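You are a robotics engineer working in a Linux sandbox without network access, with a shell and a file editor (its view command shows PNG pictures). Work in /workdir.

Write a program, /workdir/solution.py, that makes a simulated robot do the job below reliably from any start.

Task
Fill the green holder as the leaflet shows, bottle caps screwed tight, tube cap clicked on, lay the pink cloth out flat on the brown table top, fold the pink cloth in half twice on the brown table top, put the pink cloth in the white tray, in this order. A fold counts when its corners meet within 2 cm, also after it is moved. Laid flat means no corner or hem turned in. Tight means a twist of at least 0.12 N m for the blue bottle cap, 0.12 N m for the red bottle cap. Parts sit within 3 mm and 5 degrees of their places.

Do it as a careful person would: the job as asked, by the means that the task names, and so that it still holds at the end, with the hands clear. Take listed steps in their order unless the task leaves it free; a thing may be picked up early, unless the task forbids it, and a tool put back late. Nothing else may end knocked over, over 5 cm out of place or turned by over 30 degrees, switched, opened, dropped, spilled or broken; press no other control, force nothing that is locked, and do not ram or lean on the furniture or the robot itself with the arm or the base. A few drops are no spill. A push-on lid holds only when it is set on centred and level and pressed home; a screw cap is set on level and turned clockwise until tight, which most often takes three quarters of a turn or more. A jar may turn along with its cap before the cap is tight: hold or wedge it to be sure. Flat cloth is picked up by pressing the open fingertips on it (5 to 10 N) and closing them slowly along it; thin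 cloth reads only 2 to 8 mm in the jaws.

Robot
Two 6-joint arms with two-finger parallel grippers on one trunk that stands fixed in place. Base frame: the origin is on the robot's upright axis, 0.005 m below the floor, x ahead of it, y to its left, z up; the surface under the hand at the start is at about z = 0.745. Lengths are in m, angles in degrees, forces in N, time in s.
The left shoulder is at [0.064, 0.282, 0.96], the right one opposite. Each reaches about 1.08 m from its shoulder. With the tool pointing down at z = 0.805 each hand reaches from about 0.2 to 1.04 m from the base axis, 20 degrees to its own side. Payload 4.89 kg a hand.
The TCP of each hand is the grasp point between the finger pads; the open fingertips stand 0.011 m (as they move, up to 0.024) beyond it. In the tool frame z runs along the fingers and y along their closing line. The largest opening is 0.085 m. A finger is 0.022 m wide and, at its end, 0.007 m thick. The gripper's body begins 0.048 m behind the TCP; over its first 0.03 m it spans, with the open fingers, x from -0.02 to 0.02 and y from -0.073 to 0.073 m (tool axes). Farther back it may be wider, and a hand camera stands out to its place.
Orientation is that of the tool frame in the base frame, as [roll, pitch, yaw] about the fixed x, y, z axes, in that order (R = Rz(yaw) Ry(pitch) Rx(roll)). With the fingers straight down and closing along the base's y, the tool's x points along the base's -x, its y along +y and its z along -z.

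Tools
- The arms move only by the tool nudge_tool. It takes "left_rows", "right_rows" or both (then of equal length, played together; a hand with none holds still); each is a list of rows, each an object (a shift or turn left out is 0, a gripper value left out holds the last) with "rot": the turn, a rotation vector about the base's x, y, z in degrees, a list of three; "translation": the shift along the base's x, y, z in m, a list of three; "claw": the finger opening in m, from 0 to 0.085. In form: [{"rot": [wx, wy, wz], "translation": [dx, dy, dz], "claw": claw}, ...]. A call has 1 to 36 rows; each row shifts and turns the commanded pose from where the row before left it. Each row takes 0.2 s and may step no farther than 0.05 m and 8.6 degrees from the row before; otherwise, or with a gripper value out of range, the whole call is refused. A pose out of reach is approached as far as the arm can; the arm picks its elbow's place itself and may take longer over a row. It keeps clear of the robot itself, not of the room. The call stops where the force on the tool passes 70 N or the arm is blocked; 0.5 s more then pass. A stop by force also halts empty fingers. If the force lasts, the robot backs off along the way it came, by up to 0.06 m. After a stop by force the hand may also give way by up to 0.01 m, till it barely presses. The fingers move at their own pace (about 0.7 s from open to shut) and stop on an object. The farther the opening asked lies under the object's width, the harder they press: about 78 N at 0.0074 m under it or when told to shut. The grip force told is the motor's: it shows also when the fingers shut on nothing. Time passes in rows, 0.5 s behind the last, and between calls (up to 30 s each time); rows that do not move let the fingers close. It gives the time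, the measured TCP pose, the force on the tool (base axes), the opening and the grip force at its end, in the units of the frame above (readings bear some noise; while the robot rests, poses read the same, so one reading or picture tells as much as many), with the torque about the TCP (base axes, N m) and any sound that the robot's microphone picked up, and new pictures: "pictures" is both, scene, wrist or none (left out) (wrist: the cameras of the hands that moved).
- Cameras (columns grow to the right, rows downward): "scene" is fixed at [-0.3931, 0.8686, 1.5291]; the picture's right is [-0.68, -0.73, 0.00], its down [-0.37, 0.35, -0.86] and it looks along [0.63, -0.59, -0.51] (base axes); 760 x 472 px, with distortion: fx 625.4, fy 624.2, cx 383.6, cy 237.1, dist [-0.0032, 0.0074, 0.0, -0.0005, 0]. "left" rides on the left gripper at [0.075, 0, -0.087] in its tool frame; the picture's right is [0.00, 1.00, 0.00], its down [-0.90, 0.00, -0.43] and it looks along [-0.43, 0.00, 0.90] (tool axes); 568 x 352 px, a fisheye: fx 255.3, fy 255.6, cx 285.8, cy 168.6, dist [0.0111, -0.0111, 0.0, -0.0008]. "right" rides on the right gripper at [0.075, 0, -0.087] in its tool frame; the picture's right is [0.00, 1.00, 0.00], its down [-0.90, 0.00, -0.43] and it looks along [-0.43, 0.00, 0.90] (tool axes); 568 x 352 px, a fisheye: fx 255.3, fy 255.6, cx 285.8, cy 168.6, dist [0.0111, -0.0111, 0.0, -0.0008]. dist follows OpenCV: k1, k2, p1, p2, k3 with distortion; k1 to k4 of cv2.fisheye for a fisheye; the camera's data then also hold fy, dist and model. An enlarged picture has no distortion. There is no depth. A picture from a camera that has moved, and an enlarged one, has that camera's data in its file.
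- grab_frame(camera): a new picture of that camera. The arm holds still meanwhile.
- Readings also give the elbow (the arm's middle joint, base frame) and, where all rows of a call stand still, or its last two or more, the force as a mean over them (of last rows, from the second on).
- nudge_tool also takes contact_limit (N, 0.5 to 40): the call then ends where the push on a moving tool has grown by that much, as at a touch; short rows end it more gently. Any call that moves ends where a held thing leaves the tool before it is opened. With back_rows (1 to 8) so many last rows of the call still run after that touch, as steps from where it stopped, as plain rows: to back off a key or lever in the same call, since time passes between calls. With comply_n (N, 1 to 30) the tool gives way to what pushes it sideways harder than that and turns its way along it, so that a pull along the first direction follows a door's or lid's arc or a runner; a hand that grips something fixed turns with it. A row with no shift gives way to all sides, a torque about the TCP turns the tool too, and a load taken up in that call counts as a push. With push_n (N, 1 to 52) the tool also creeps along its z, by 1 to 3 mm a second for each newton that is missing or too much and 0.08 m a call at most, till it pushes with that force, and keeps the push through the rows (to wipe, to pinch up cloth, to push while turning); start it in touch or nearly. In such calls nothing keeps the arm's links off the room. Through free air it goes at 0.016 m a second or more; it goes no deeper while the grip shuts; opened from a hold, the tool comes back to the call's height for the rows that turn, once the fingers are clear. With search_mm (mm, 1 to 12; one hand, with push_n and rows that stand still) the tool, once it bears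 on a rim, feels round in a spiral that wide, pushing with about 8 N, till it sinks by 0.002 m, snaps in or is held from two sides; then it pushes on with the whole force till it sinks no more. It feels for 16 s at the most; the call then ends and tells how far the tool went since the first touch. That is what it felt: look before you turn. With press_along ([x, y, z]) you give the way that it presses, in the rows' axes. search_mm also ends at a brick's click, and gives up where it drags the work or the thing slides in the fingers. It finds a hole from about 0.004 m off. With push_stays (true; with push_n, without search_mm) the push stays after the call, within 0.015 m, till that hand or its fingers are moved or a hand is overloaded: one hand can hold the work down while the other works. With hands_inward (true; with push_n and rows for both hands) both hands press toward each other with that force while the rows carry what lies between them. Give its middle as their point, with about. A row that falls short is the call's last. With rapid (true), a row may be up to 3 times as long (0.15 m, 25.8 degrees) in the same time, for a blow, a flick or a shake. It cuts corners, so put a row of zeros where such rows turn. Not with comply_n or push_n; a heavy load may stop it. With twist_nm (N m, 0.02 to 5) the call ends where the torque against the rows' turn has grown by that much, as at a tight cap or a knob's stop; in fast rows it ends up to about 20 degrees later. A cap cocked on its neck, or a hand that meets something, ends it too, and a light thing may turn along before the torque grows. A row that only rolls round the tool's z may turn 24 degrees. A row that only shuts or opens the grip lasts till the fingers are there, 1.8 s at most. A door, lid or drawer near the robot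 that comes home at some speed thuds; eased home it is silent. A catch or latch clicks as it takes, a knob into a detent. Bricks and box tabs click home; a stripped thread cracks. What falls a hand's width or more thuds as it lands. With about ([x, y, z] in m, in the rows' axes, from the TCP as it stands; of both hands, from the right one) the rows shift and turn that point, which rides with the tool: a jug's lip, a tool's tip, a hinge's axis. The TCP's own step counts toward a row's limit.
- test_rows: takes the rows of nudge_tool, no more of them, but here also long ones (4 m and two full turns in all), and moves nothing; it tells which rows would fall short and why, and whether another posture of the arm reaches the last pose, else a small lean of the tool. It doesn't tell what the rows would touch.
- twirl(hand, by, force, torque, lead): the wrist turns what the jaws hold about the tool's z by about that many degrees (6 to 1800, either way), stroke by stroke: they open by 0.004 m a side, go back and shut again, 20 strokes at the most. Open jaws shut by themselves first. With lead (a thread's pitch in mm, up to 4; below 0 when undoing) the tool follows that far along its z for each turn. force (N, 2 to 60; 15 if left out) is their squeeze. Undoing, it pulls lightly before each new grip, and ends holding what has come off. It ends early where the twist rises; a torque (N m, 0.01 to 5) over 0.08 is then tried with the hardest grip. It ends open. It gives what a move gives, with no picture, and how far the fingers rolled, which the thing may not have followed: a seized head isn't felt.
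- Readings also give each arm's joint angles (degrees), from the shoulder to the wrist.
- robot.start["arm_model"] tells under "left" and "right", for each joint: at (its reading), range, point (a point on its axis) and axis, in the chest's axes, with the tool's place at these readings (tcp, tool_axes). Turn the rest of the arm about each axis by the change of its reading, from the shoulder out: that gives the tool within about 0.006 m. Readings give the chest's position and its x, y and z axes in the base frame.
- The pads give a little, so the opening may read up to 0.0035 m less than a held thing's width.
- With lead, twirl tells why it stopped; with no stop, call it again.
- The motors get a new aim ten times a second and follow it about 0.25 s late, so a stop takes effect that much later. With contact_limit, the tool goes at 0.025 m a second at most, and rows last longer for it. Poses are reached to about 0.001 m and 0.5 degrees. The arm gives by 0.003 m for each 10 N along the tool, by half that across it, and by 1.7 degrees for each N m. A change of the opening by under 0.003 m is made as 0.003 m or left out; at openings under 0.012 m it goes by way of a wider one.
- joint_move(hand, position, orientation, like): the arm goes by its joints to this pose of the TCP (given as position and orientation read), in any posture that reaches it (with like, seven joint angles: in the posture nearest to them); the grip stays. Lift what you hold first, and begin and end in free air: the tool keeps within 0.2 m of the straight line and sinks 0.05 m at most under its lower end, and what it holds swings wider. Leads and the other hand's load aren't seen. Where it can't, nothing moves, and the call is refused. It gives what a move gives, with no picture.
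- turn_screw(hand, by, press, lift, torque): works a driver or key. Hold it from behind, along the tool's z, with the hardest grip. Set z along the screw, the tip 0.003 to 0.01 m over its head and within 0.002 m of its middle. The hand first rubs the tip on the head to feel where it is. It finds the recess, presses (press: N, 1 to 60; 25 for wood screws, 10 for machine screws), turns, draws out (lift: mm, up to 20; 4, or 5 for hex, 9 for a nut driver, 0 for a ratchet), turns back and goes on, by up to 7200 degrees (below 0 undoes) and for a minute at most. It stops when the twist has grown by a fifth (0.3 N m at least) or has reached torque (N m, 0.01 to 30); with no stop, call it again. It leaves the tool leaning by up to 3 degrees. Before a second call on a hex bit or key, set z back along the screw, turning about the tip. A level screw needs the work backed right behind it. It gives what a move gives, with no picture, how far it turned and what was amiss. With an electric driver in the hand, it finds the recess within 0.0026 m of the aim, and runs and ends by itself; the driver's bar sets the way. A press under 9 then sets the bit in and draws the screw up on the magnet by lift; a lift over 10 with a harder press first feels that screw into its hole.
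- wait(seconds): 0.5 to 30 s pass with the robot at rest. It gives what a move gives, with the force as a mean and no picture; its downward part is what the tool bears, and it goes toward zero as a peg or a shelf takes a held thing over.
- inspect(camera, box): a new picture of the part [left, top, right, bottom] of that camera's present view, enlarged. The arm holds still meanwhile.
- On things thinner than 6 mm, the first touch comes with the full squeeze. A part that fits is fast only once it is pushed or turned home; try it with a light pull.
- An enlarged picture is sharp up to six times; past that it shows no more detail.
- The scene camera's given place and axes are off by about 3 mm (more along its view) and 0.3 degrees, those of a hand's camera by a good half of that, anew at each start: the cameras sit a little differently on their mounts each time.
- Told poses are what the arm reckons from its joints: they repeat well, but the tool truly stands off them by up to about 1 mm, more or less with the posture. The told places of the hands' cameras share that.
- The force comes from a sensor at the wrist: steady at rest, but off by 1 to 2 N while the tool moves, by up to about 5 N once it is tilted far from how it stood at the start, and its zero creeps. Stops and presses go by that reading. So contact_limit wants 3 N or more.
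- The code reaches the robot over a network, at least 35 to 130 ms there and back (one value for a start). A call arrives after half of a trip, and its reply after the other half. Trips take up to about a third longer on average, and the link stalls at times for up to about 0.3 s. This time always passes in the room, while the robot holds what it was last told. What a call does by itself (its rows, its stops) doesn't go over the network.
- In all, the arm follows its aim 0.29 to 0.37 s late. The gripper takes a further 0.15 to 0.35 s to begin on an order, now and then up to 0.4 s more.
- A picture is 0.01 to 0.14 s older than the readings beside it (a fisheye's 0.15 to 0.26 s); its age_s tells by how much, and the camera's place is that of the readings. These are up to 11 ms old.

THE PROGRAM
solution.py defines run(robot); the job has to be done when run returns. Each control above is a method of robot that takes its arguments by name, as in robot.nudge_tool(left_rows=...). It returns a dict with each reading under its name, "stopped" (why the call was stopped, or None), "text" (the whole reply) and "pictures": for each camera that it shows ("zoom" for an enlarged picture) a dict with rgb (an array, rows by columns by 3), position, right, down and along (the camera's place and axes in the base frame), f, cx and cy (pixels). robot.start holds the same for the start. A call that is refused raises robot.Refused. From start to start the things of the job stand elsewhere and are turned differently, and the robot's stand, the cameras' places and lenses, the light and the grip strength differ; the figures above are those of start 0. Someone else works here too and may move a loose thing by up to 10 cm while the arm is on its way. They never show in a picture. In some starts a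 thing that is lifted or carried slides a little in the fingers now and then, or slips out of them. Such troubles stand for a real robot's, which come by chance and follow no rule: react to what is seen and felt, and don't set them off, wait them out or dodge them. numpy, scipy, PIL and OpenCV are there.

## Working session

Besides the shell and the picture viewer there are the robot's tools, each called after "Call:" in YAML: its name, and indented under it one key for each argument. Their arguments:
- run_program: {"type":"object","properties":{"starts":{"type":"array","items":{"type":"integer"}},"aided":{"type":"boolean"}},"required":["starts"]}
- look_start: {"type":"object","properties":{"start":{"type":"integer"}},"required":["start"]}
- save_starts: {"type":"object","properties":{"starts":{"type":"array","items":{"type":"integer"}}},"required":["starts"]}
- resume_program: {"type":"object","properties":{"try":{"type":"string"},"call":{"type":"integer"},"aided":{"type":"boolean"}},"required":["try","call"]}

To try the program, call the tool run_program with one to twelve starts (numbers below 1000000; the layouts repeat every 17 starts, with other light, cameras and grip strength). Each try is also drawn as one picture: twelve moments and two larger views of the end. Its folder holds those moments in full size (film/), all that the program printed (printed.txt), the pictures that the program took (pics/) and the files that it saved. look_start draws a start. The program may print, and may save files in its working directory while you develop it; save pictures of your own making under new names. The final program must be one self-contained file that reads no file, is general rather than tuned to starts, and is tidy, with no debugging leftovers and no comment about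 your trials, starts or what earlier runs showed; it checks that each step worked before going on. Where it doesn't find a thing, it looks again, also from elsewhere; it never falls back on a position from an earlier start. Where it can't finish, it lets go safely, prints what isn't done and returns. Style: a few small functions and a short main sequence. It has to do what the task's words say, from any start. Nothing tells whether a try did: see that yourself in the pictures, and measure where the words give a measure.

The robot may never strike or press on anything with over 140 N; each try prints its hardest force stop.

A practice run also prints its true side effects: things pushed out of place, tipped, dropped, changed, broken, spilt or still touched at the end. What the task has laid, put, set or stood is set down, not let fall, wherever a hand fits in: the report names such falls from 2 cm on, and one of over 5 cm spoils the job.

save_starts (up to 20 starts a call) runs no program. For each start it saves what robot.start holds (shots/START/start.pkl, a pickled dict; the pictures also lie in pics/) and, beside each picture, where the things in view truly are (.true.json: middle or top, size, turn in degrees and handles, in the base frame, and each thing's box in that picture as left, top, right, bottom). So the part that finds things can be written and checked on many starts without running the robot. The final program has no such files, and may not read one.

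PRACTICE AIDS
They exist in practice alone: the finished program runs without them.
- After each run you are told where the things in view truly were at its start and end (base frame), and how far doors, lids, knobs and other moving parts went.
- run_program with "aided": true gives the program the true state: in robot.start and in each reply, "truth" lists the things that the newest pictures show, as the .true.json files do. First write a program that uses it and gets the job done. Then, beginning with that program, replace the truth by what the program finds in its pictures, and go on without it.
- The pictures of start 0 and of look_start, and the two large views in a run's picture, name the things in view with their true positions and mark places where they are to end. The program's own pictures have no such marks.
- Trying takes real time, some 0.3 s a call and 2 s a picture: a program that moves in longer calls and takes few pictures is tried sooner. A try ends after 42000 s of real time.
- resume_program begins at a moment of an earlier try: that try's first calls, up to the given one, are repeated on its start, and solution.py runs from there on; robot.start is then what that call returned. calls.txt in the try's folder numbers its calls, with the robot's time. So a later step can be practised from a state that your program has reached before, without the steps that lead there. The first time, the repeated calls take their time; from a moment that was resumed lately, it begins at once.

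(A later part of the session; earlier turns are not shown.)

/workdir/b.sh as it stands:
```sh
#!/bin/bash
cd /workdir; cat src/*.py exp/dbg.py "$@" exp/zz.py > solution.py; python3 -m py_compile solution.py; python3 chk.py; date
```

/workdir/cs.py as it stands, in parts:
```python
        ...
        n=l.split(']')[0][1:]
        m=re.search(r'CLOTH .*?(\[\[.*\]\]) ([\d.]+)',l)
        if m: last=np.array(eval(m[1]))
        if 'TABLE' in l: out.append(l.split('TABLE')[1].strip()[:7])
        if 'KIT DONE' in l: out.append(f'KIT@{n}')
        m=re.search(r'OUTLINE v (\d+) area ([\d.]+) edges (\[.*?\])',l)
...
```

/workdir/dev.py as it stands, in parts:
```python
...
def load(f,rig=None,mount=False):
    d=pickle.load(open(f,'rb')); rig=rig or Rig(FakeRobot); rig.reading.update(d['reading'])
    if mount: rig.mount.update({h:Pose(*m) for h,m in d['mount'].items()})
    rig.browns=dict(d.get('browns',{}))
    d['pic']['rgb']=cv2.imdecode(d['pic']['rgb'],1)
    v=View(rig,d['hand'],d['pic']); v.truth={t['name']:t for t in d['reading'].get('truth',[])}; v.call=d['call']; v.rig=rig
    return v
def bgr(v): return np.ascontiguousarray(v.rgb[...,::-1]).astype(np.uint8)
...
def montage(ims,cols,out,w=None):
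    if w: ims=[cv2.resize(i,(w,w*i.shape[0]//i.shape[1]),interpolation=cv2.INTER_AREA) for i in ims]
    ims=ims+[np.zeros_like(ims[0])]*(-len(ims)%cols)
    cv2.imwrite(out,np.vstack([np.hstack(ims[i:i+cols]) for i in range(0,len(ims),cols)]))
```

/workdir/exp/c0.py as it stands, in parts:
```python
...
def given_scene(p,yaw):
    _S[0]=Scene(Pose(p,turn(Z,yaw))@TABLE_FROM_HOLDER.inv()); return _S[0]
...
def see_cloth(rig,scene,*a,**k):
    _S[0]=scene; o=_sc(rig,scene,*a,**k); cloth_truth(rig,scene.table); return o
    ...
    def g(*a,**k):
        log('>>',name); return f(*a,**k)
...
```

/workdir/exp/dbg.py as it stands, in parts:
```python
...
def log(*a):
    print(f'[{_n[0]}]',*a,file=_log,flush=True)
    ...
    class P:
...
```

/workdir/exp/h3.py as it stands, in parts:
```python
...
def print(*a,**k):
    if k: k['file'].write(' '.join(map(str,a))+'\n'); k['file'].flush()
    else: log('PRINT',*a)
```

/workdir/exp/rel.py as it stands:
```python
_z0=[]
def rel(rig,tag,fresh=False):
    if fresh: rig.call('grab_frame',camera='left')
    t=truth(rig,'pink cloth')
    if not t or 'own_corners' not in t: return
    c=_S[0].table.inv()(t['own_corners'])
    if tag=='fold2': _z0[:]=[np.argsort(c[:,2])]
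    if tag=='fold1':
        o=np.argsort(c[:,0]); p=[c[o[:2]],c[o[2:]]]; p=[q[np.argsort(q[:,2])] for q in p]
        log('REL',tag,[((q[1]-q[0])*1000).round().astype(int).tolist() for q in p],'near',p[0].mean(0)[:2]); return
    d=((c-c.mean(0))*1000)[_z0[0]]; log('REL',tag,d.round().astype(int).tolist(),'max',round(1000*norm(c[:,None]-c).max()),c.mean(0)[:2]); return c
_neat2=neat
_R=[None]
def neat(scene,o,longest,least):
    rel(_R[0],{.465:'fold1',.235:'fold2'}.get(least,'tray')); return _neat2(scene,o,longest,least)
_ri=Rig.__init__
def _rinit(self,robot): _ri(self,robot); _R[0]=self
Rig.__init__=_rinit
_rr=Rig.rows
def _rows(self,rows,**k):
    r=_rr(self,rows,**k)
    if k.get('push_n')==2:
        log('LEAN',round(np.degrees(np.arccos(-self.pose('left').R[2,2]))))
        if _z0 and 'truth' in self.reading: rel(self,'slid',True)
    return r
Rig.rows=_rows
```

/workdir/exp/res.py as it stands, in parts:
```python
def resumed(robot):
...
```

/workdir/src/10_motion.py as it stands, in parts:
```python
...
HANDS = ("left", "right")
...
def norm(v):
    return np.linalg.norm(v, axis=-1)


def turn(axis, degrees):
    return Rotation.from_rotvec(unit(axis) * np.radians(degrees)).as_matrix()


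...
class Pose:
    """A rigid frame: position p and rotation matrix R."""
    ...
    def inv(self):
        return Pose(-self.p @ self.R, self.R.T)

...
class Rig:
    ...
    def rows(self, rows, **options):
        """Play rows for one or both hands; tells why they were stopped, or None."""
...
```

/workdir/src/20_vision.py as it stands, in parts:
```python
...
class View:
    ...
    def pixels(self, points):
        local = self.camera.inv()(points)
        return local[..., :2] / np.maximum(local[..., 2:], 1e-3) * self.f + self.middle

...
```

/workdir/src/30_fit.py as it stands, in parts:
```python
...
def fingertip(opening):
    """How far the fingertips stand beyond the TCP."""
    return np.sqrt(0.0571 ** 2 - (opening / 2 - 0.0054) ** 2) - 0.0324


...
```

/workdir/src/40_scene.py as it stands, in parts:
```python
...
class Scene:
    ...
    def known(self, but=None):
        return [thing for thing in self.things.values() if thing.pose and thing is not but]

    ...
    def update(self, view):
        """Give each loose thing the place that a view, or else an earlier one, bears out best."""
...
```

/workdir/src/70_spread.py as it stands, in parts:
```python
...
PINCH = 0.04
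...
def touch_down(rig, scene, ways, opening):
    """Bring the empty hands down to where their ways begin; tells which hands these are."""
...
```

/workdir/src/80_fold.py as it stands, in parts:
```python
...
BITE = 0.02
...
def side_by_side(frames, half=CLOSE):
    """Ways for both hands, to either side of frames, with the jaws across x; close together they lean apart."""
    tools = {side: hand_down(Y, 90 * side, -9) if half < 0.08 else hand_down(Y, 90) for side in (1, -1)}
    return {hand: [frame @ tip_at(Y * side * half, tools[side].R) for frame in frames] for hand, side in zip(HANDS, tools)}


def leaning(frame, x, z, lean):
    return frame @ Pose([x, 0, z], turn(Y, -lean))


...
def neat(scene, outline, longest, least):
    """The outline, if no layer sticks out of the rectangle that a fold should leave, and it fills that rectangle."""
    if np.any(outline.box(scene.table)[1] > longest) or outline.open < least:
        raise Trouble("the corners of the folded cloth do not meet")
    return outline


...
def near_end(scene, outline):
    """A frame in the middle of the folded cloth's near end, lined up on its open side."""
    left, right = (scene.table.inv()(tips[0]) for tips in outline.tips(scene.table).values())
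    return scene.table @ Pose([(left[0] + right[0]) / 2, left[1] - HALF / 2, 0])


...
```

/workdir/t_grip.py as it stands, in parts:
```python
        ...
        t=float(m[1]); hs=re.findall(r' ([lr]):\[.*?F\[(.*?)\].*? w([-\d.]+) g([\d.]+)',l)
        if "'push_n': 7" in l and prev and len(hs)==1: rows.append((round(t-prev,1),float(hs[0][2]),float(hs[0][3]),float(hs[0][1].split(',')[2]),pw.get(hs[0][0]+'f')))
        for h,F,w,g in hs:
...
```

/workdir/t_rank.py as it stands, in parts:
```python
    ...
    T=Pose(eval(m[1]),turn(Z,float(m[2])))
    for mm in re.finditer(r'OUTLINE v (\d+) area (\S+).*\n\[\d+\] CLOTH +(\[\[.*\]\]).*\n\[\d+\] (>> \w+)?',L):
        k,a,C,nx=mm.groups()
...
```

```bash
cd /workdir; python3 cs.py '083_*' | cut -c1-600; grep -h HANG runs/083_*/log.txt | cut -c1-120
```

```text
083_start102 [0.7621 KIT@184 0.31e0 SHAKE 0.23e0 0.27e0 0.24e0 SHAKE 0.32e0 !t at the cloth 0.41e0 SHAKE 0.33e0 0.39e0 0.40e0 SHAKE 0.36e0 0.42e0 0.89e2 EDGE 0.89e2 STR 0.94e4 STR 0.95e4 FLAT@372(skew 9) 0.48e2 
     @385 fold1 [[8,0,7],[0,3,8]] near [-0.3551  0.0963] box[0.2992 0.1527] 0.48 w0.0849,0.0164 !e table's edge 0.48e2 EDGE 0.91e3 EDGE 0.84e3 EDGE FLAT@452(skew 49) CRASH
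083_start19 [0.8320 KIT@175 0.34e0 SHAKE 0.32e0 0.47e2 0.87e4 STR 0.96e4 FLAT@231(skew -7) 0.49e2 
     @244 fold1 [[0,1,2],[-3,0,6]] near [-0.3579  0.0968] box[0.301 0.1534] 0.491 L46 w0.004,0.0024 0.06e0 0.25e0 
     @258 fold2 [[4,-1,-3],[-2,1,0],[1,1,1],[-3,-1,3]] max 9 [-0.192   0.1064] box[0.1551 0.1536] 0.254 L46 slid26 w0.002,0.0036 0.25e0 
     @291 tray [[2,21,0],[-9,-30,0],[21,-21,0],[-13,30,0]] max 62 [-0.079 -0.283] box[0.1713 0.1562] 0.247 !th do not meet 0.12e0 0.27e0 SHAKE 0.22e0 0.62e0 0.59e2 EDGE 0.59e0 SHAKE 0.33e0 0.57e2 0.88e3 EDGE 0.91e2 STR 0.96e4 FLAT@421(skew -8) 0.49e2 
     @434 fold1 [[3,-5,18],[-7,-1,6]] near [-0.3553  0.0939] box[0.3023 0.1529] 0.49 L46 slid295 w0.0024,0.0024 0.06e0 0.26e0 
     @449 fold2 [[9,-2,-3],[-6,4,-2],[3,-3,-1],[-7,2,7]] max 19 [-0.1942  0.1006] box[0.1572 0.1554] 0.258 L46 slid24 w0.0036,0.0032 CRASH
083_start21 [0.856, KIT@166 0.33e0 SHAKE 0.46e0 0.50e1 0.77e2 EDGE 0.92e4 EDGE !as slipped out 0.36e0 SHAKE 0.34e0 0.74e2 0.73e3 EDGE !as slipped out 0.31e0 SHAKE 0.34e0 0.23e1 0.55e1 EDGE 0.86e4 STR 0.95e4 STR 0.96e4 STR 0.99e4 FLAT@403(skew -4) 0.50e2 
     @416 fold1 [[-2,0,1],[-1,-2,1]] near [-0.3601  0.0973] box[0.3042 0.1539] 0.498 L46 w0.0026,0.0035 0.05e0 0.25e0 
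     @431 fold2 [[-3,4,-6],[4,2,-5],[-4,-2,5],[3,-4,6]] max 15 [-0.1923  0.0966] box[0.1564 0.1549] 0.254 L46 slid15 w0.0038,0.0045 CRASH
083_start22 [0.8275 KIT@173 0.29e0 SHAKE 0.42e0 0.41e1 0.78e3 EDGE 0.79e3 EDGE 0.83e3 EDGE 0.91e4 STR 0.97e4 FLAT@273(skew -4) 0.48e2 
     @286 fold1 [[-1,4,5],[-1,3,7]] near [-0.3594  0.0934] box[0.3052 0.1495] 0.484 L46 w0.0023,0.0029 0.05e0 0.25e0 
     @300 fold2 [[4,-1,-9],[2,2,-3],[-1,1,4],[-6,-2,8]] max 20 [-0.1911  0.0957] box[0.1539 0.1526] 0.252 L46 slid28 w0.0021,0.0047 !e measured one 0.25e0 SHAKE 0.14e0 0.23e0 0.11e0 0.20e0 0.27e0 0.29e0 0.30e0 0.45e0 0.65e1 EDGE FLAT@461(skew 71) CRASH
083_start23 [0.8040 KIT@166 0.30e0 SHAKE 0.35e0 0.75e2 0.47e0 SHAKE 0.20e0 0.23e0 0.41e0 0.57e1 0.71e1 EDGE 0.92e4 STR 0.96e4 STR 0.97e4 FLAT@315(skew 3) 0.49e2 
     @327 fold1 [[-3,4,3],[1,-4,0]] near [-0.3598  0.095 ] box[0.3009 0.1528] 0.493 L46 w0.0024,0.0024 0.06e0 0.26e0 
     @342 fold2 [[2,3,-3],[3,-2,-2],[1,2,1],[-6,-3,4]] max 12 [-0.1948  0.1061] box[0.1561 0.1578] 0.26 L41 slid12 w0.004,0.0028 0.25e0 
     @377 tray [[7,0,-2],[-5,-1,-3],[8,-1,1],[-9,2,4]] max 17 [-0.0719 -0.2601] box[0.158 0.1521] 0.246
083_start24 [0.8231 KIT@170 0.31e0 SHAKE 0.40e0 0.43e1 !as slipped out 0.34e0 SHAKE 0.36e0 0.48e1 0.79e3 EDGE 0.88e4 STR 0.97e4 FLAT@286(skew 3) 0.50e2 
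     @299 fold1 [[-6,2,10],[4,-1,1]] near [-0.3601  0.0952] box[0.3052 0.1526] 0.498 L46 w0.0024,0.0024 0.06e0 0.26e0 
     @314 fold2 [[1,3,-5],[6,1,-3],[1,-3,3],[-9,-1,5]] max 17 [-0.1883  0.0963] box[0.1564 0.1584] 0.261 L46 slid31 w0.002,0.002 0.25e0 
     @347 tray [[-4,-17,-8],[-17,21,-4],[18,-7,9],[4,3,4]] max 46 [-0.0837 -0.2574] box[0.1507 0.1692] 0.249
083_start28 [0.7747 KIT@166 0.32e0 SHAKE 0.35e0 !t at the cloth 0.38e0 SHAKE 0.36e0 0.43e0 0.81e0 SHAKE 0.50e0 0.64e1 0.85e2 EDGE 0.90e2 EDGE 0.91e4 EDGE 0.91e4 STR 0.95e4 EDGE 0.91e2 STR 0.96e4 EDGE 0.92e2 STR 0.95e2 EDGE 0.93e4 STR 0.96e4 FLAT@396(skew -0) 0.48e2 
     @409 fold1 [[2,7,2],[-5,4,5]] near [-0.3546  0.0877] box[0.3063 0.1507] 0.481 L41 w0.0019,0.0026 0.05e0 0.27e0 
     @424 fold2 [[8,4,-4],[2,7,-1],[-5,-2,2],[-5,-8,2]] max 19 [-0.1933  0.095 ] box[0.1568 0.1645] 0.266 CRASH
083_start29 [0.8845 KIT@166 0.39e0 SHAKE 0.39e0 0.52e2 !as slipped out 0.30e0 SHAKE 0.37e0 0.44e1 0.88e4 EDGE 0.95e2 STR 0.95e4 STR 0.96e4 STR 0.98e4 FLAT@298(skew -1) 0.50e2 
     @311 fold1 [[-3,3,15],[-2,0,2]] near [-0.3596  0.0958] box[0.3029 0.154 ] 0.501 L46 w0.002,0.0025 0.05e0 0.25e0 
     @325 fold2 [[3,1,-6],[0,3,-5],[2,0,-1],[-5,-4,11]] max 19 [-0.1888  0.0974] box[0.1517 0.1553] 0.252 L46 slid20 w0.0031,0.0031 0.25e0 
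     @358 tray [[0,4,-5],[5,0,-4],[4,-1,-1],[-8,-3,10]] max 19 [-0.0698 -0.2582] box[0.1559 0.1534] 0.254
[200] HANG [-0.01, 0.24, 0.24, 0.36] [-0.01, 0.24, 0.24, 0.36] [-0.01, 0.24, 0.24, 0.36]
[243] HANG [0.05, 0.12, 0.28, 0.31] [0.05, 0.12, 0.28, 0.31] [0.05, 0.12, 0.28, 0.31]
[266] HANG [0.04, 0.16, 0.22, 0.32] [0.04, 0.16, 0.22, 0.32] [0.04, 0.16, 0.22, 0.32]
[308] HANG [-0.02, 0.19, 0.22, 0.35] [-0.02, 0.2, 0.22, 0.35] [-0.02, 0.2, 0.22, 0.35]
[191] HANG [-0.02, 0.23, 0.23, 0.35] [-0.02, 0.23, 0.23, 0.35] [-0.02, 0.23, 0.23, 0.35]
[313] HANG [0.04, 0.14, 0.22, 0.28] [0.05, 0.13, 0.23, 0.27] [0.04, 0.13, 0.23, 0.27]
[369] HANG [-0.01, 0.22, 0.24, 0.33] [-0.01, 0.22, 0.24, 0.33] [-0.01, 0.22, 0.24, 0.34]
[187] HANG [0.02, 0.23, 0.26, 0.34] [0.02, 0.23, 0.27, 0.35] [0.02, 0.23, 0.26, 0.35]
[266] HANG [0.1, 0.12, 0.28, 0.28] [0.09, 0.12, 0.28, 0.28] [0.09, 0.12, 0.28, 0.28]
[325] HANG [0.01, 0.13, 0.23, 0.31] [0.01, 0.13, 0.23, 0.31] [0.01, 0.13, 0.23, 0.31]
[188] HANG [-0.01, 0.23, 0.23, 0.35] [-0.01, 0.23, 0.24, 0.34] [-0.01, 0.23, 0.24, 0.35]
[354] HANG [0.14, 0.16, 0.16, 0.17] [0.14, 0.16, 0.16, 0.17] [0.14, 0.16, 0.16, 0.17]
[376] HANG [0.0, 0.03, 0.06, 0.08] [0.0, 0.03, 0.06, 0.09] [0.0, 0.03, 0.07, 0.09]
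[398] HANG [0.01, 0.02, 0.17, 0.21] [0.01, 0.02, 0.17, 0.21] [0.01, 0.02, 0.17, 0.21]
[420] HANG [0.05, 0.18, 0.2, 0.26] [0.05, 0.18, 0.2, 0.26] [0.05, 0.18, 0.2, 0.26]
[181] HANG [0.05, 0.2, 0.23, 0.32] [0.05, 0.2, 0.23, 0.32] [0.05, 0.2, 0.23, 0.32]
[226] HANG [-0.02, 0.07, 0.13, 0.23] [-0.02, 0.07, 0.13, 0.23] [-0.02, 0.07, 0.13, 0.23]
[248] HANG [0.0, 0.2, 0.24, 0.34] [0.0, 0.19, 0.24, 0.35] [0.0, 0.19, 0.24, 0.35]
[186] HANG [-0.02, 0.22, 0.22, 0.34] [-0.02, 0.23, 0.23, 0.34] [-0.02, 0.22, 0.23, 0.34]
[227] HANG [-0.02, 0.18, 0.22, 0.33] [-0.02, 0.18, 0.22, 0.34] [-0.02, 0.18, 0.22, 0.34]
[181] HANG [0.02, 0.07, 0.21, 0.25] [0.02, 0.07, 0.21, 0.25] [0.02, 0.07, 0.21, 0.25]
[204] HANG [-0.01, 0.22, 0.24, 0.35] [-0.01, 0.22, 0.23, 0.35] [-0.01, 0.22, 0.23, 0.35]
[245] HANG [-0.01, 0.22, 0.24, 0.36] [-0.01, 0.22, 0.24, 0.36] [-0.01, 0.22, 0.24, 0.36]
[181] HANG [-0.01, 0.23, 0.24, 0.36] [-0.01, 0.23, 0.24, 0.36] [-0.01, 0.23, 0.24, 0.36]
[224] HANG [-0.01, 0.22, 0.23, 0.35] [-0.01, 0.23, 0.23, 0.35] [-0.01, 0.23, 0.23, 0.35]
```

```bash
cd /workdir && cat > tg.py <<'EOF'
import re,glob,sys
exec(open('src/10_motion.py').read())
np.set_printoptions(precision=1,suppress=True,linewidth=200)
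# tg.py GLOB [which] : take_at_edge calls in the table frame
for f in sorted(glob.glob('runs/'+sys.argv[1]+'/log.txt')):
    L=open(f).read(); m=re.search(r'TABLE (\[.*?\]) (\S+)',L); T=Pose(eval(m[1]),turn(Z,float(m[2])))
    for n,s in enumerate(L.split('>> take_at_edge')[1:]):
        if len(sys.argv)>2 and n!=int(sys.argv[2]): continue
        print(f[5:-8],n)
        for l in s.split('SCOOPW')[0].split('\n'):
            hs=re.findall(r'[lr]:(\[.*?\]) (\[.*?\]) F(\[.*?\]) T\[.*?\] w(\S+) g(\S+)',l)
            if hs: print('  ',l.split(']')[0],(re.search(r"\{'(\w+)",l) or [0,'-'])[1][:5],*[f"{T.inv()(eval(h[0]))*1000} F{np.array(eval(h[2]))@T.R} w{float(h[3])*1000:.1f} g{float(h[4]):.0f}" for h in hs],'STOP'*('stopped in' in l))
            if 'REL' in l: print('  ',l)
EOF
python3 tg.py '083_start2[1249]' 1;python3 tg.py '083_start19' 1
```

```text
083_start21 1
   [442 - [-350.5   82.9   27.6] F[-1.  -1.   0.5] w57.3 g0 [-349.4  -34.9   27.9] F[ 1.8 -1.9 -0.2] w57.3 g0 
   [443 conta [-349.3   83.2   -0.6] F[ 0.1 -0.8  1.6] w57.3 g0 [-350.2  -33.8   -1.2] F[ 2.  -1.6  0.4] w57.3 g0 
   [444 push_ [-371.8   83.6   -0.4] F[ 0.7 -1.4  1.4] w57.6 g1 [-371.8  -33.5   -2.3] F[ 3.8 -2.5  2.2] w57.6 g2 
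   [445] REL slid [[-2, 4, -5], [4, 1, -4], [-5, -1, 4], [3, -4, 6]] max 15 [-0.2116  0.0962]
   [446 - [-360.8   82.7   24.1] F[-0.7 -1.7  1.4] w3.8 g33 [-363.5  -33.5   20.5] F[-4.9 -0.1 -2.7] w4.5 g33 
083_start22 1
   [311 - [-347.3   74.3   25.4] F[ 0.  -0.2  3.5] w61.9 g0 [-347.   -43.2   24.7] F[-0.4  0.3 -1.3] w61.1 g0 
   [312 conta [-347.5   74.2   -3.3] F[-0.5  0.2  4.4] w61.9 g0 [-347.6  -43.3   -2.7] F[-0.1  0.4 -1.5] w61.1 g0 
   [313 push_ [-372.8   74.    -1.4] F[-0.4  0.1  3.5] w61.9 g0 [-372.7  -42.6   -5.9] F[2.3 0.7 2.3] w61.6 g2 
   [314] REL slid [[8, -4, -8], [5, -1, -2], [3, -2, 4], [-15, 6, 5]] max 28 [-0.2049  0.0841]
   [315 - [-361.1   74.2   26.3] F[-0.9 -2.   3.1] w2.1 g58 [-366.1  -42.9   18.4] F[-14.8  -0.1  -5.6] w4.7 g57 
083_start24 1
   [325 - [-345.7   81.3   23.5] F[-0.6  0.8  2. ] w64.8 g0 [-345.9  -36.5   23.9] F[0.7 0.6 3.3] w65.3 g0 
   [326 conta [-346.    79.8   -4.9] F[0.5 1.1 3.5] w65.3 g1 [-344.9  -36.2   -5.7] F[1.2 0.6 5.3] w65.6 g1 
   [327 push_ [-373.5   80.    -4. ] F[0.1 1.7 1.5] w64.8 g0 [-372.4  -37.5   -3.1] F[0.6 0.6 3.2] w65.3 g0 
   [328] REL slid [[6, 7, -4], [12, 5, -3], [1, -10, 6], [-19, -2, 1]] max 31 [-0.1996  0.0954]
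   [329 - [-360.9   79.8   24.9] F[-1.3  1.3  1.5] w2.0 g43 [-359.5  -37.5   26.6] F[-0.4  0.3  5.8] w2.0 g43 
083_start29 1
   [336 - [-348.    82.6   25.9] F[ 1.7 -0.1  0.6] w61.3 g0 [-347.8  -34.6   26.2] F[ 0.3  1.  -1.1] w60.8 g0 
   [337 conta [-347.9   83.7   -2.9] F[ 1.8 -1.3  3.4] w61.6 g2 [-347.7  -34.6   -2.9] F[ 0.1  0.8 -0.5] w60.8 g0 
   [338 push_ [-372.3   84.1   -3. ] F[ 3.4 -0.8  2.5] w61.6 g1 [-371.   -34.6   -3.9] F[2.1 0.5 1.9] w61.3 g2 
   [339] REL slid [[5, 1, -5], [2, 3, -4], [1, 0, 0], [-8, -3, 10]] max 20 [-0.2094  0.0957]
   [340 - [-360.6   83.5   24. ] F[ 1.1 -1.7  1. ] w3.1 g80 [-359.   -34.7   25.7] F[1.5 1.7 8.6] w3.1 g80 
083_start19 1
   [269 - [-348.    87.1   25.8] F[0.5 0.7 0. ] w60.4 g0 [-348.   -30.8   26.1] F[-3.1  0.5  1.6] w60.0 g0 
   [270 conta [-348.    87.4   -2.9] F[1.2 0.7 1.8] w60.4 g1 [-347.8  -30.6   -2.6] F[-1.7  0.6  3.7] w60.4 g1 
   [271 push_ [-372.4   87.3   -3. ] F[1.4 1.  0.5] w60.4 g1 [-372.7  -30.5   -1.8] F[-0.7  0.8  3.1] w60.4 g1 
   [272] REL slid [[8, -4, -3], [2, -1, 0], [5, -2, 1], [-15, 7, 1]] max 26 [-0.2039  0.0972]
   [273 - [-360.8   87.7   23.6] F[ 0.4  0.4 -0.1] w2.0 g39 [-361.   -30.5   24.3] F[-2.4  0.8  1.9] w3.6 g39 
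```

```bash
cd /workdir
cat > ev.py <<'EOF'
import re,glob,sys
exec(open('src/10_motion.py').read())
np.set_printoptions(precision=0,suppress=True,linewidth=200)
# ev.py RUN from to : calls in the table frame (mm)
L=open('runs/'+sys.argv[1]+'/log.txt').read(); m=re.search(r'TABLE (\[.*?\]) (\S+)',L); T=Pose(eval(m[1]),turn(Z,float(m[2])))
I=lambda v:str(np.round(v).astype(int).tolist()).replace(' ','')
for l in L.split('\n'):
    m=re.match(r'\[(\d+)\]',l)
    if not m or not int(sys.argv[2])<=int(m[1])<=int(sys.argv[3]): continue
    hs=re.findall(r'([lr]):(\[.*?\]) (\[.*?\]) F(\[.*?\]) T\[.*?\] w(\S+) g(\S+)',l)
    if hs: print(m[1],(re.search(r"\{'(\w+)",l) or [0,''])[1][:4],*[f"{h[0]}{I(T.inv()(eval(h[1]))*1000)} o{I(eval(h[2]))} F{I(np.array(eval(h[3]))@T.R)} w{float(h[4])*1000:.1f} g{float(h[5]):.0f}" for h in hs],(re.search(r"(stopped in|out of).{0,70}",l) or [''])[0])
    elif 'NOGO hand' not in l: print(l[:int(sys.argv[4]) if len(sys.argv)>4 else 200])
EOF
grep -n 'PRINT' runs/083_*/log.txt | cut -c6-120 | sed 's/log.txt:[0-9]*://'; python3 ev.py 083_start22 315 319
```

```text
083_start102/[41] PRINT Trying again: the hand was stopped on its way: stopped in row 7 (left hand): the
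083_start102/[66] PRINT Trying again: the blue cap is no longer where it was
083_start102/[246] PRINT Trying again: the hands cannot get at the cloth
083_start102/[389] PRINT Trying again: the hands cannot get at the table's edge
083_start19/[130] PRINT Trying again: the hand was stopped on its way: stopped in row 6 (left hand): th
083_start19/[135] PRINT Trying again: the block is no longer where it was
083_start19/[291] PRINT Trying again: the corners of the folded cloth do not meet
083_start21/[245] PRINT Trying again: the cloth has slipped out
083_start21/[304] PRINT Trying again: the cloth has slipped out
083_start22/[83] PRINT Trying again: the brush is no longer where it was
083_start22/[335] PRINT Trying again: the hands were stopped: stopped in row 3 (right hand): the force 
083_start24/[207] PRINT Trying again: the cloth has slipped out
083_start28/[184] PRINT Trying again: the hands cannot get at the cloth
083_start29/[204] PRINT Trying again: the cloth has slipped out
315  l[-361,74,26] o[135,7,81] F[-1,-2,3] w2.1 g58 r[-366,-43,18] o[-135,7,-86] F[-15,0,-6] w4.7 g57 
[315] SCOOPW 0.0021,0.0047
316  l[-347,73,43] o[139,7,81] F[-1,-1,3] w2.1 g58 r[-363,-43,23] o[-145,8,-88] F[2,1,5] w3.1 g57 stopped in row 3 (right hand): the force on the tool passed its limit at 97 N (t
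317  l[-347,73,43] o[139,7,81] F[0,0,3] w40.0 g0 
318  l[-331,360,249] o[180,0,-180] F[0,0,0] w40.0 g0 
319  r[-190,-170,44] o[179,0,-180] F[-2,1,3] w2.9 g57 
```

```bash
cd /workdir && python3 ev.py 083_start21 239 245 120; python3 ev.py 083_start21 298 304 120;  python3 ev.py 083_start24 202 207 120; python3 ev.py 083_start29 200 204 120
```

```text
240  l[-294,92,56] o[180,0,140] F[0,0,-1] w40.3 g0 r[-52,109,57] o[180,10,-127] F[0,-1,0] w40.0 g0 
241 cont l[-295,91,28] o[180,0,140] F[-1,0,-1] w40.3 g0 r[-53,109,28] o[180,10,-127] F[0,-1,0] w40.0 g0 
242 push l[-294,91,26] o[180,0,140] F[2,0,6] w1.3 g29 r[-53,110,27] o[180,10,-127] F[-5,0,7] w2.9 g16 
243  r[-53,111,27] o[180,10,-127] F[-1,-1,2] w2.6 g33 
244  l[-295,92,38] o[180,0,140] F[1,1,-1] w1.3 g28 r[-53,109,38] o[180,10,-127] F[0,-1,0] w2.6 g33 
[244] PINCH [('left', 0.0013, 28.5, 1.2, 22, 0), ('right', 0.0026, 32.8, 1.2, -24, 10)]
245  l[-251,85,334] o[-180,0,49] F[-1,0,-1] w0.6 g27 r[-250,-126,335] o[-180,0,139] F[0,0,-2] w2.6 g33 
[245] PRINT Trying again: the cloth has slipped out
298  l[-90,41,56] o[-180,0,-142] F[-1,-1,0] w40.3 g0 r[-184,-187,56] o[-180,0,124] F[0,0,-1] w40.3 g0 
299 cont l[-92,42,28] o[-180,0,-142] F[0,0,0] w40.3 g0 r[-182,-186,28] o[-180,0,124] F[0,0,0] w40.3 g0 
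300 push l[-92,41,26] o[-180,0,-142] F[0,-2,7] w3.2 g16 r[-182,-186,26] o[180,0,124] F[1,1,7] w1.9 g5 
301  l[-92,40,27] o[-180,0,-142] F[0,-1,2] w2.9 g33 r[-182,-186,26] o[180,0,124] F[1,0,1] w1.6 g33 
302  l[-92,41,37] o[-180,0,-142] F[-1,-3,0] w2.9 g33 r[-182,-186,37] o[180,0,124] F[1,1,-1] w1.6 g33 
[302] PINCH [('left', 0.0029, 33.2, 2.8, -53, 0), ('right', 0.0016, 32.8, 1.9, 68, 0)]
303  l[-250,86,334] o[180,0,-132] F[0,0,-1] w2.9 g33 r[-251,-125,335] o[-180,0,139] F[0,0,-1] w1.3 g33 
304 cont l[-250,103,334] o[180,0,-131] F[-1,0,-1] w2.9 g33 r[-251,-143,335] o[180,0,139] F[0,-1,-1] w0.0 g27 stopped in row 7 (left hand): the force on the tool changed by as much as was as
[304] TAUT 0.246 0.9
[304] PRINT Trying again: the cloth has slipped out
203  l[-189,-14,57] o[180,0,178] F[0,0,0] w39.9 g0 
204 cont l[-188,-14,27] o[-180,0,178] F[-1,0,1] w39.9 g0 
205 push l[-188,-14,27] o[-180,1,178] F[0,-1,6] w1.2 g42 
206  l[-188,-14,38] o[-180,0,178] F[-1,-1,0] w1.2 g42 
[206] PINCH [('left', 0.0012, 42.3, 1.3, -30, 0), ('right', 0.0024, 42.4, 0.5, 89, 0)]
207  l[-120,79,345] o[-180,0,136] F[-1,0,-1] w0.3 g42 r[-120,-117,345] o[-180,0,46] F[0,0,0] w2.4 g43 
[207] PRINT Trying again: the cloth has slipped out
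200 cont l[-201,-76,27] o[180,0,178] F[0,0,1] w40.0 g0 
201 push l[-201,-77,26] o[180,0,178] F[1,-2,6] w1.7 g11 
202  l[-201,-77,27] o[180,0,178] F[0,0,1] w0.8 g80 
203  l[-201,-76,38] o[180,0,178] F[1,0,0] w0.8 g80 
[203] PINCH [('left', 0.0008, 79.5, 0.7, -30, 0), ('right', 0.0025, 41.7, 0.4, 86, 0)]
204  l[-120,74,345] o[180,0,138] F[0,0,0] w0.3 g79 r[-121,-115,344] o[180,0,48] F[0,0,-1] w2.5 g41 
[204] PRINT Trying again: the cloth has slipped out
```

```bash
cd /workdir && cat > thin.py <<'EOF'
from dev import *
import re
ims=[]; lo,hi=float(sys.argv[2]),float(sys.argv[3]); allw=[]
for d in sorted(glob.glob('runs/'+sys.argv[1])):
    L=open(d+'/log.txt').read(); m=re.search(r'TABLE (\[.*?\]) (\S+)',L); T=Pose(eval(m[1]),turn(Z,float(m[2])))
    k=None;last={};C=None
    for l in L.split('KIT DONE')[1].split('\n'):
        m=re.search(r'OUTLINE v (\d+)',l); k=int(m[1]) if m else k
        m=re.search(r'CLOTH +(\[\[.*\]\])',l); C=T(eval(m[1])) if m else C
        if "'push_n': 7" in l: last={h[0]:h for h in re.findall(r'([lr]):(\[.*?\]) (\[.*?\]) F',l)}
        if ' PINCH [(' in l:
            for e in eval(l.split('PINCH')[1]):
                if e[0][0] not in last: continue
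                allw.append(round(e[1]*1000,1))
                if not lo<=e[1]*1000<=hi or len(ims)>=16: continue
                h=last[e[0][0]]; P=Pose(eval(h[1]),Rotation.from_euler('xyz',eval(h[2]),degrees=True).as_matrix())
                v=load(f'{d}/view{k:03d}.pkl',mount=True); im=bgr(v)
                for s in (1,-1): cv2.polylines(im,[np.int32(v.pixels(P([(x,s*y,.024) for x,y in ((-.011,.02),(.011,.02),(.011,.027),(-.011,.027))])).round())],True,(0,255,0),1)
                for c in C: cv2.circle(im,tuple(map(int,v.pixels(c))),3,(255,0,0),-1)
                u=v.pixels(P(Z*.024)); r=int(norm(v.pixels(P([.075,0,.024]))-u))
                c=cv2.resize(cv2.getRectSubPix(im,(2*r,2*r),tuple(map(float,u))),(200,200)); c=np.clip((c-60.)*1.7,0,255).astype(np.uint8)
                cv2.putText(c,f"{d.split('start')[1]}{l.split()[0]} {e[1]*1000:.1f}",(2,14),0,.5,(255,255,0),1); ims.append(c)
print(sorted(allw)); montage(ims,8,'m.png')
EOF
python3 thin.py '083_*' 0 1.75
```

```text
[0.8, 0.9, 1.1, 1.2, 1.2, 1.3, 1.5, 1.5, 1.5, 1.6, 1.6, 1.6, 1.6, 1.6, 1.6, 1.6, 1.6, 1.6, 1.7, 1.7, 1.9, 1.9, 1.9, 1.9, 1.9, 1.9, 1.9, 1.9, 1.9, 1.9, 1.9, 1.9, 1.9, 1.9, 1.9, 1.9, 2.0, 2.0, 2.0, 2.0, 2.0, 2.0, 2.0, 2.0, 2.0, 2.0, 2.0, 2.0, 2.1, 2.1, 2.1, 2.3, 2.3, 2.3, 2.3, 2.3, 2.3, 2.3, 2.3, 2.3, 2.4, 2.4, 2.4, 2.4, 2.4, 2.4, 2.4, 2.4, 2.4, 2.4, 2.4, 2.4, 2.4, 2.4, 2.4, 2.4, 2.4, 2.4, 2.4, 2.5, 2.5, 2.5, 2.5, 2.5, 2.5, 2.5, 2.5, 2.6, 2.6, 2.6, 2.6, 2.6, 2.6, 2.6, 2.6, 2.6, 2.6, 2.6, 2.6, 2.6, 2.6, 2.8, 2.8, 2.8, 2.9, 2.9, 2.9, 2.9, 2.9, 2.9, 2.9, 3.1, 3.1, 3.1, 3.5, 3.6, 3.7, 3.8, 3.9, 9.6]
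```

View /workdir/m.png

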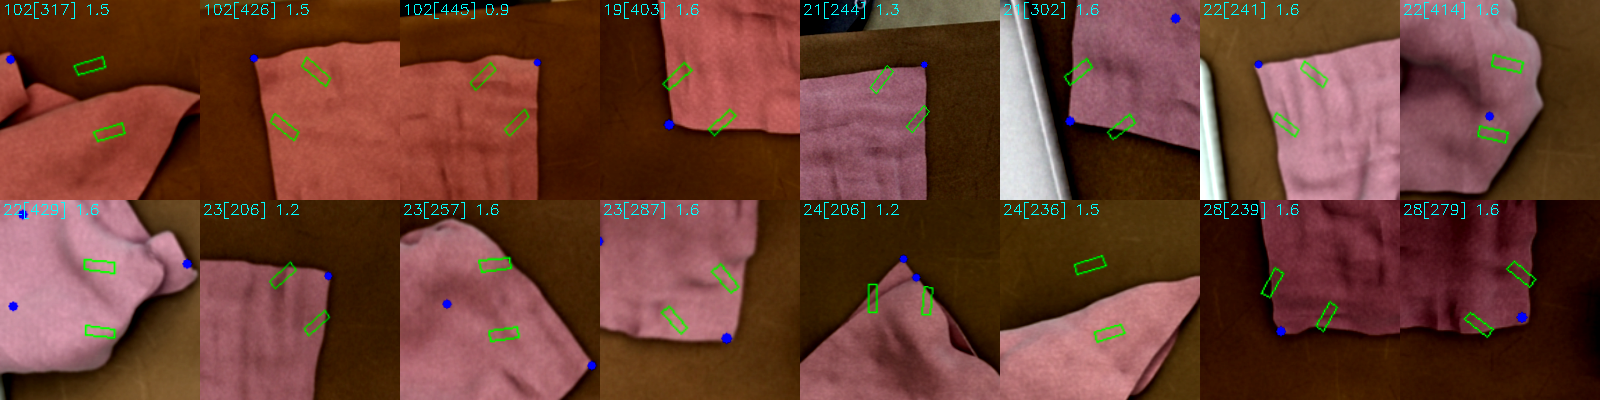

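```bash
cd /workdir && cat > stk.py <<'EOF'
from dev import *
import re
# stk.py GLOB tags size: top-down rectified crops of the folded stack with true corners
ims=[]; S=int(sys.argv[3]) if len(sys.argv)>3 else 320
for d in sorted(glob.glob('runs/'+sys.argv[1])):
    L=open(d+'/log.txt').read(); m=re.search(r'TABLE (\[.*?\]) (\S+)',L); T=Pose(eval(m[1]),turn(Z,float(m[2])))
    for l in L.split('\n'):
        m=re.search(r'OUTLINE v (\d+)',l); k=int(m[1]) if m else locals().get('k')
        m=re.search(r'CLOTH .*?(\[\[.*\]\])',l); C=T(eval(m[1])) if m else locals().get('C')
        m=re.search(r'REL (\w+) .* max (\d+)',l)
        if m and m[1] in sys.argv[2].split(','):
            v=load(f'{d}/view{k:03d}.pkl',mount=True); im=bgr(v)
            for c in C: cv2.circle(im,tuple(map(int,v.pixels(c))),2,(255,0,0),-1)
            c0=C.mean(0)-T.R@(.07,.07,0); u=v.pixels(c0); r=int(norm(v.pixels(c0+X*.105)-u))
            c=cv2.resize(cv2.getRectSubPix(im,(2*r,2*r),tuple(map(float,u))),(S,S),interpolation=cv2.INTER_CUBIC)
            cv2.putText(c,f"{d.split('start')[1]} {m[1]} {m[2]}",(2,14),0,.5,(255,255,0),1); ims.append(c)
montage(ims,min(len(ims),1600//S),'m.png')
EOF
python3 stk.py '083_start[12][3492]' fold2,tray
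```

```text
(no output)
```

View /workdir/m.png

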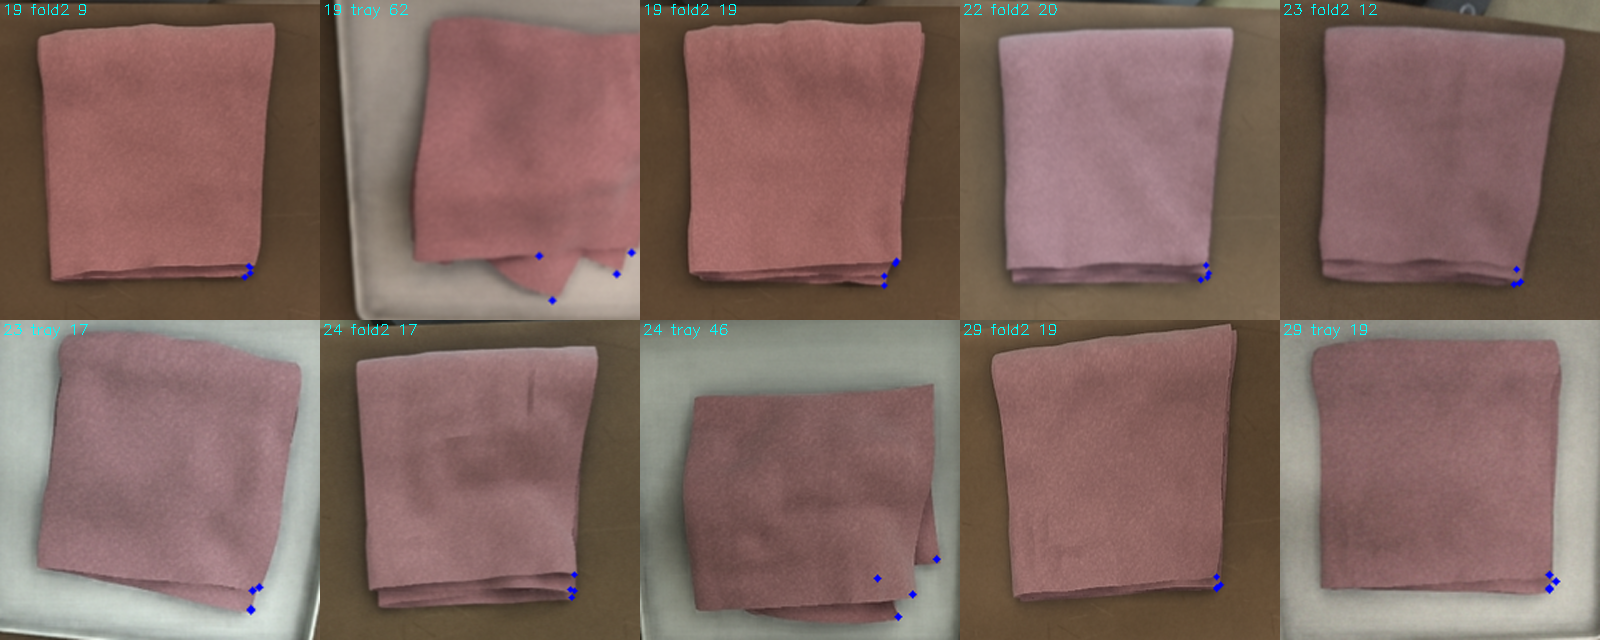

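```bash
cd /workdir && cat > mk.sh <<'EOF'
#!/bin/bash
# mk.sh RUN driver... : resume build with that run's table frame
cd /workdir; R=$1; shift
python3 - $R <<'PY'
import re,sys,pickle,glob
L=open(f'runs/{sys.argv[1]}/log.txt').read(); m=re.search(r'TABLE (\[.*?\]) (\S+)',L)
d=pickle.load(open(sorted(glob.glob(f'runs/{sys.argv[1]}/view*.pkl'))[-1],'rb'))
M={h:(p.tolist(),R.tolist()) for h,(p,R) in d['mount'].items()}; B={h:b.tolist() for h,b in d['browns'].items()}
open('exp/now.py','w').write(f'''
def resumed_scene(robot):
    rig=resumed(robot); scene=given_scene({m[1]},{m[2]}); log('TABLE',{m[1]},{m[2]}); log('KIT DONE')
    rig.mount.update({{h:Pose(*m) for h,m in {M}.items()}}); rig.browns.update({{h:np.array(b) for h,b in {B}.items()}}); rig.arm['right'].table=scene.table
    return rig,scene
''')
PY
./b.sh exp/k0.py exp/c0.py exp/h1.py exp/rel.py exp/res.py exp/known.py exp/now.py "$@"
EOF
chmod +x mk.sh; grep -n CAL runs/083_start24/log.txt | cut -c1-100; sed -n 320,326p runs/083_start24/calls.txt; python3 ev.py 083_start24 321 325 100
cat > exp/i8.py <<'EOF'
def run(robot):
    rig,scene=resumed_scene(robot); o=see_cloth(rig,scene); rel(rig,'fold2'); end=near_end(scene,o); lean=45; w=.065
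    pin=lambda: leaning(end, BITE, 0.004, lean) @ Pose([-w / 2, 0, fingertip(w) - fingertip(0)])
    touch_down(rig,scene,side_by_side([pin()]),w)
    c=rel(rig,'touch',True)
    for push in (8,5,13):
        rig.rows({hand: [{}]*2 + [{"translation": (-end.R[:,0]*.004).tolist()}] * 2 for hand in HANDS}, push_n=push, press_along=[0, 0, -1])
        d=rel(rig,f'push{push}',True); log('MOVED',((d-c)*1000).round().astype(int).tolist()); c=d
EOF
./mk.sh 083_start24 exp/i8.py
```

```text
8:[6] CAL left True [-0.0026 -0.0012 -0.0002]
320 811.7 s nudge_tool
321 813.0 s nudge_tool
322 816.8 s nudge_tool
323 816.8 s inspect
324 817.1 s test_rows
325 821.2 s nudge_tool
326 823.1 s nudge_tool
321  r[-281,-282,33] o[-180,0,-89] F[0,0,0] w29.9 g0 
322  r[-109,-300,283] o[180,-8,180] F[0,0,0] w85.2 g0 
[323] TRAY [-0.1718 -0.2825  0.    ] [-0.1744 -0.281   0.    ] [-0.1733 -0.2829  0.0102]
[323] >> take_at_edge
325  l[-346,81,24] o[135,6,84] F[-1,1,2] w64.8 g0 r[-346,-36,24] o[-135,6,-83] F[1,1,3] w65.3 g0 
UNUSEDM ['force']
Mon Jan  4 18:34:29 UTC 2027
```

Call:
resume_program:
  try: "runs/083_start24"
  call: 312
  aided: true

```text
start 24: the program ran to its end; ended at 812 s after 12 calls; force stops 0; side effects: wk cloth is still touched; picture: runs/084_start24/film.png
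truly, at the start (base frame, m): cleaner dropper bottle middle [0.802, 0.005, 0.777], turned 20.0 degrees; anti-static dropper bottle middle [0.735, 0.086, 0.777], turned -100.0 degrees; yellow dusting brush middle [0.544, 0.223, 0.744], turned 90.0 degrees; purple swab tube middle [0.691, 0.259, 0.773], turned 140.0 degrees; orange dust blower middle [0.704, 0.453, 0.783], turned 63.0 degrees; teal polishing block middle [0.553, 0.08, 0.763], turned 152.0 degrees; blue bottle cap middle [0.569, 0.339, 0.748], turned 88.0 degrees; red bottle cap middle [0.616, 0.304, 0.748], turned 95.0 degrees; white tube cap middle [0.708, 0.137, 0.745], turned 24.0 degrees; pink cloth middle [0.729, -0.089, 0.755], its own corners [[0.739, -0.032, 0.738], [0.792, -0.121, 0.742], [0.794, -0.203, 0.738], [0.667, -0.07, 0.738]], 30% lying open; brown table top top [0.824, -0.085, 0.737], turned -89.0 degrees; tray top [0.678, -0.416, 0.741], turned -89.0 degrees; white tray middle [0.678, -0.416, 0.747], turned -89.0 degrees
truly, at the end (base frame, m): cleaner dropper bottle middle [0.759, 0.327, 0.781], turned 89.0 degrees; anti-static dropper bottle middle [0.76, 0.281, 0.781], turned -90.0 degrees; yellow dusting brush middle [0.76, 0.247, 0.799], turned 61.0 degrees; purple swab tube middle [0.761, 0.217, 0.777], turned 67.0 degrees; orange dust blower middle [0.761, 0.175, 0.787], turned -11.0 degrees; teal polishing block middle [0.762, 0.128, 0.767], turned 91.0 degrees; blue bottle cap middle [0.759, 0.327, 0.815], turned 160.0 degrees; red bottle cap middle [0.76, 0.281, 0.815], turned -5.0 degrees; white tube cap middle [0.761, 0.217, 0.811], turned 98.0 degrees; pink cloth middle [0.544, -0.063, 0.742], its own corners [[0.618, 0.01, 0.742], [0.604, 0.006, 0.751], [0.614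, 0.005, 0.748], [0.613, 0.012, 0.741]], 26% lying open; brown table top top [0.824, -0.085, 0.737], turned -89.0 degrees; tray top [0.678, -0.416, 0.741], turned -89.0 degrees; white tray middle [0.678, -0.416, 0.747], turned -89.0 degrees
```

```bash
cd /workdir; python3 ev.py 084_start24 0 30 150
```

```text
[0] TABLE [0.82313, -0.08518, 0.73676] 0.64
[0] KIT DONE
1  l[-110,-11,285] o[-178,-6,180] F[0,-1,0] w84.8 g0 
[2] OUTLINE v 0 area 0.262 edges [] [([-0.333, 0.102], 89, 3.2, [156, 149]), ([-0.329, -0.058], 91, 2.5, [138, 156]), ([-0.181, 0.1], 92, 2.1, [150, 1
[2] CLOTH  [[-0.182, 0.097, 0.006], [-0.197, 0.095, 0.014], [-0.187, 0.093, 0.012], [-0.187, 0.099, 0.004]] 0.26 0.77
[2] REL fold2 [[1, 3, -5], [6, 1, -3], [1, -3, 3], [-9, -1, 5]] max 17 [-0.1883  0.0963]
3  l[-345,82,24] o[135,7,85] F[0,1,2] w64.8 g0 r[-346,-36,24] o[-134,6,-83] F[0,1,4] w65.6 g0 
4 cont l[-345,83,-5] o[135,6,84] F[0,1,4] w65.3 g2 r[-345,-35,-6] o[-134,6,-83] F[1,1,5] w66.0 g1 
[5] REL touch [[1, 3, -5], [6, 1, -4], [1, -4, 2], [-8, -1, 6]] max 17 [-0.1876  0.0958]
6 push l[-353,83,-6] o[134,6,84] F[2,0,8] w65.6 g3 r[-351,-35,-7] o[-134,6,-83] F[2,1,7] w66.5 g2 
[7] REL push8 [[1, 4, -5], [6, 2, -4], [2, -3, 3], [-8, -2, 6]] max 17 [-0.1948  0.0966]
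[7] MOVED [[-7, 1, 0], [-8, 0, -1], [-7, 1, 0], [-7, 1, 0]]
8 push l[-361,83,-6] o[134,6,84] F[1,1,5] w65.3 g2 r[-360,-35,-7] o[-134,6,-83] F[2,1,5] w66.0 g1 
[9] REL push5 [[1, 4, -5], [6, 2, -4], [2, -3, 3], [-8, -2, 6]] max 17 [-0.2028  0.0957]
[9] MOVED [[-8, -1, 0], [-8, -1, 0], [-8, -1, 0], [-8, -1, 0]]
10 push l[-368,83,-7] o[134,6,84] F[4,1,11] w66.5 g6 r[-367,-34,-8] o[-134,6,-83] F[4,1,12] w66.8 g5 
[11] REL push13 [[1, 4, -5], [6, 2, -4], [2, -3, 3], [-8, -2, 6]] max 17 [-0.2098  0.0958]
[11] MOVED [[-7, 0, 0], [-7, 0, 0], [-7, 0, 0], [-7, 0, 0]]
```

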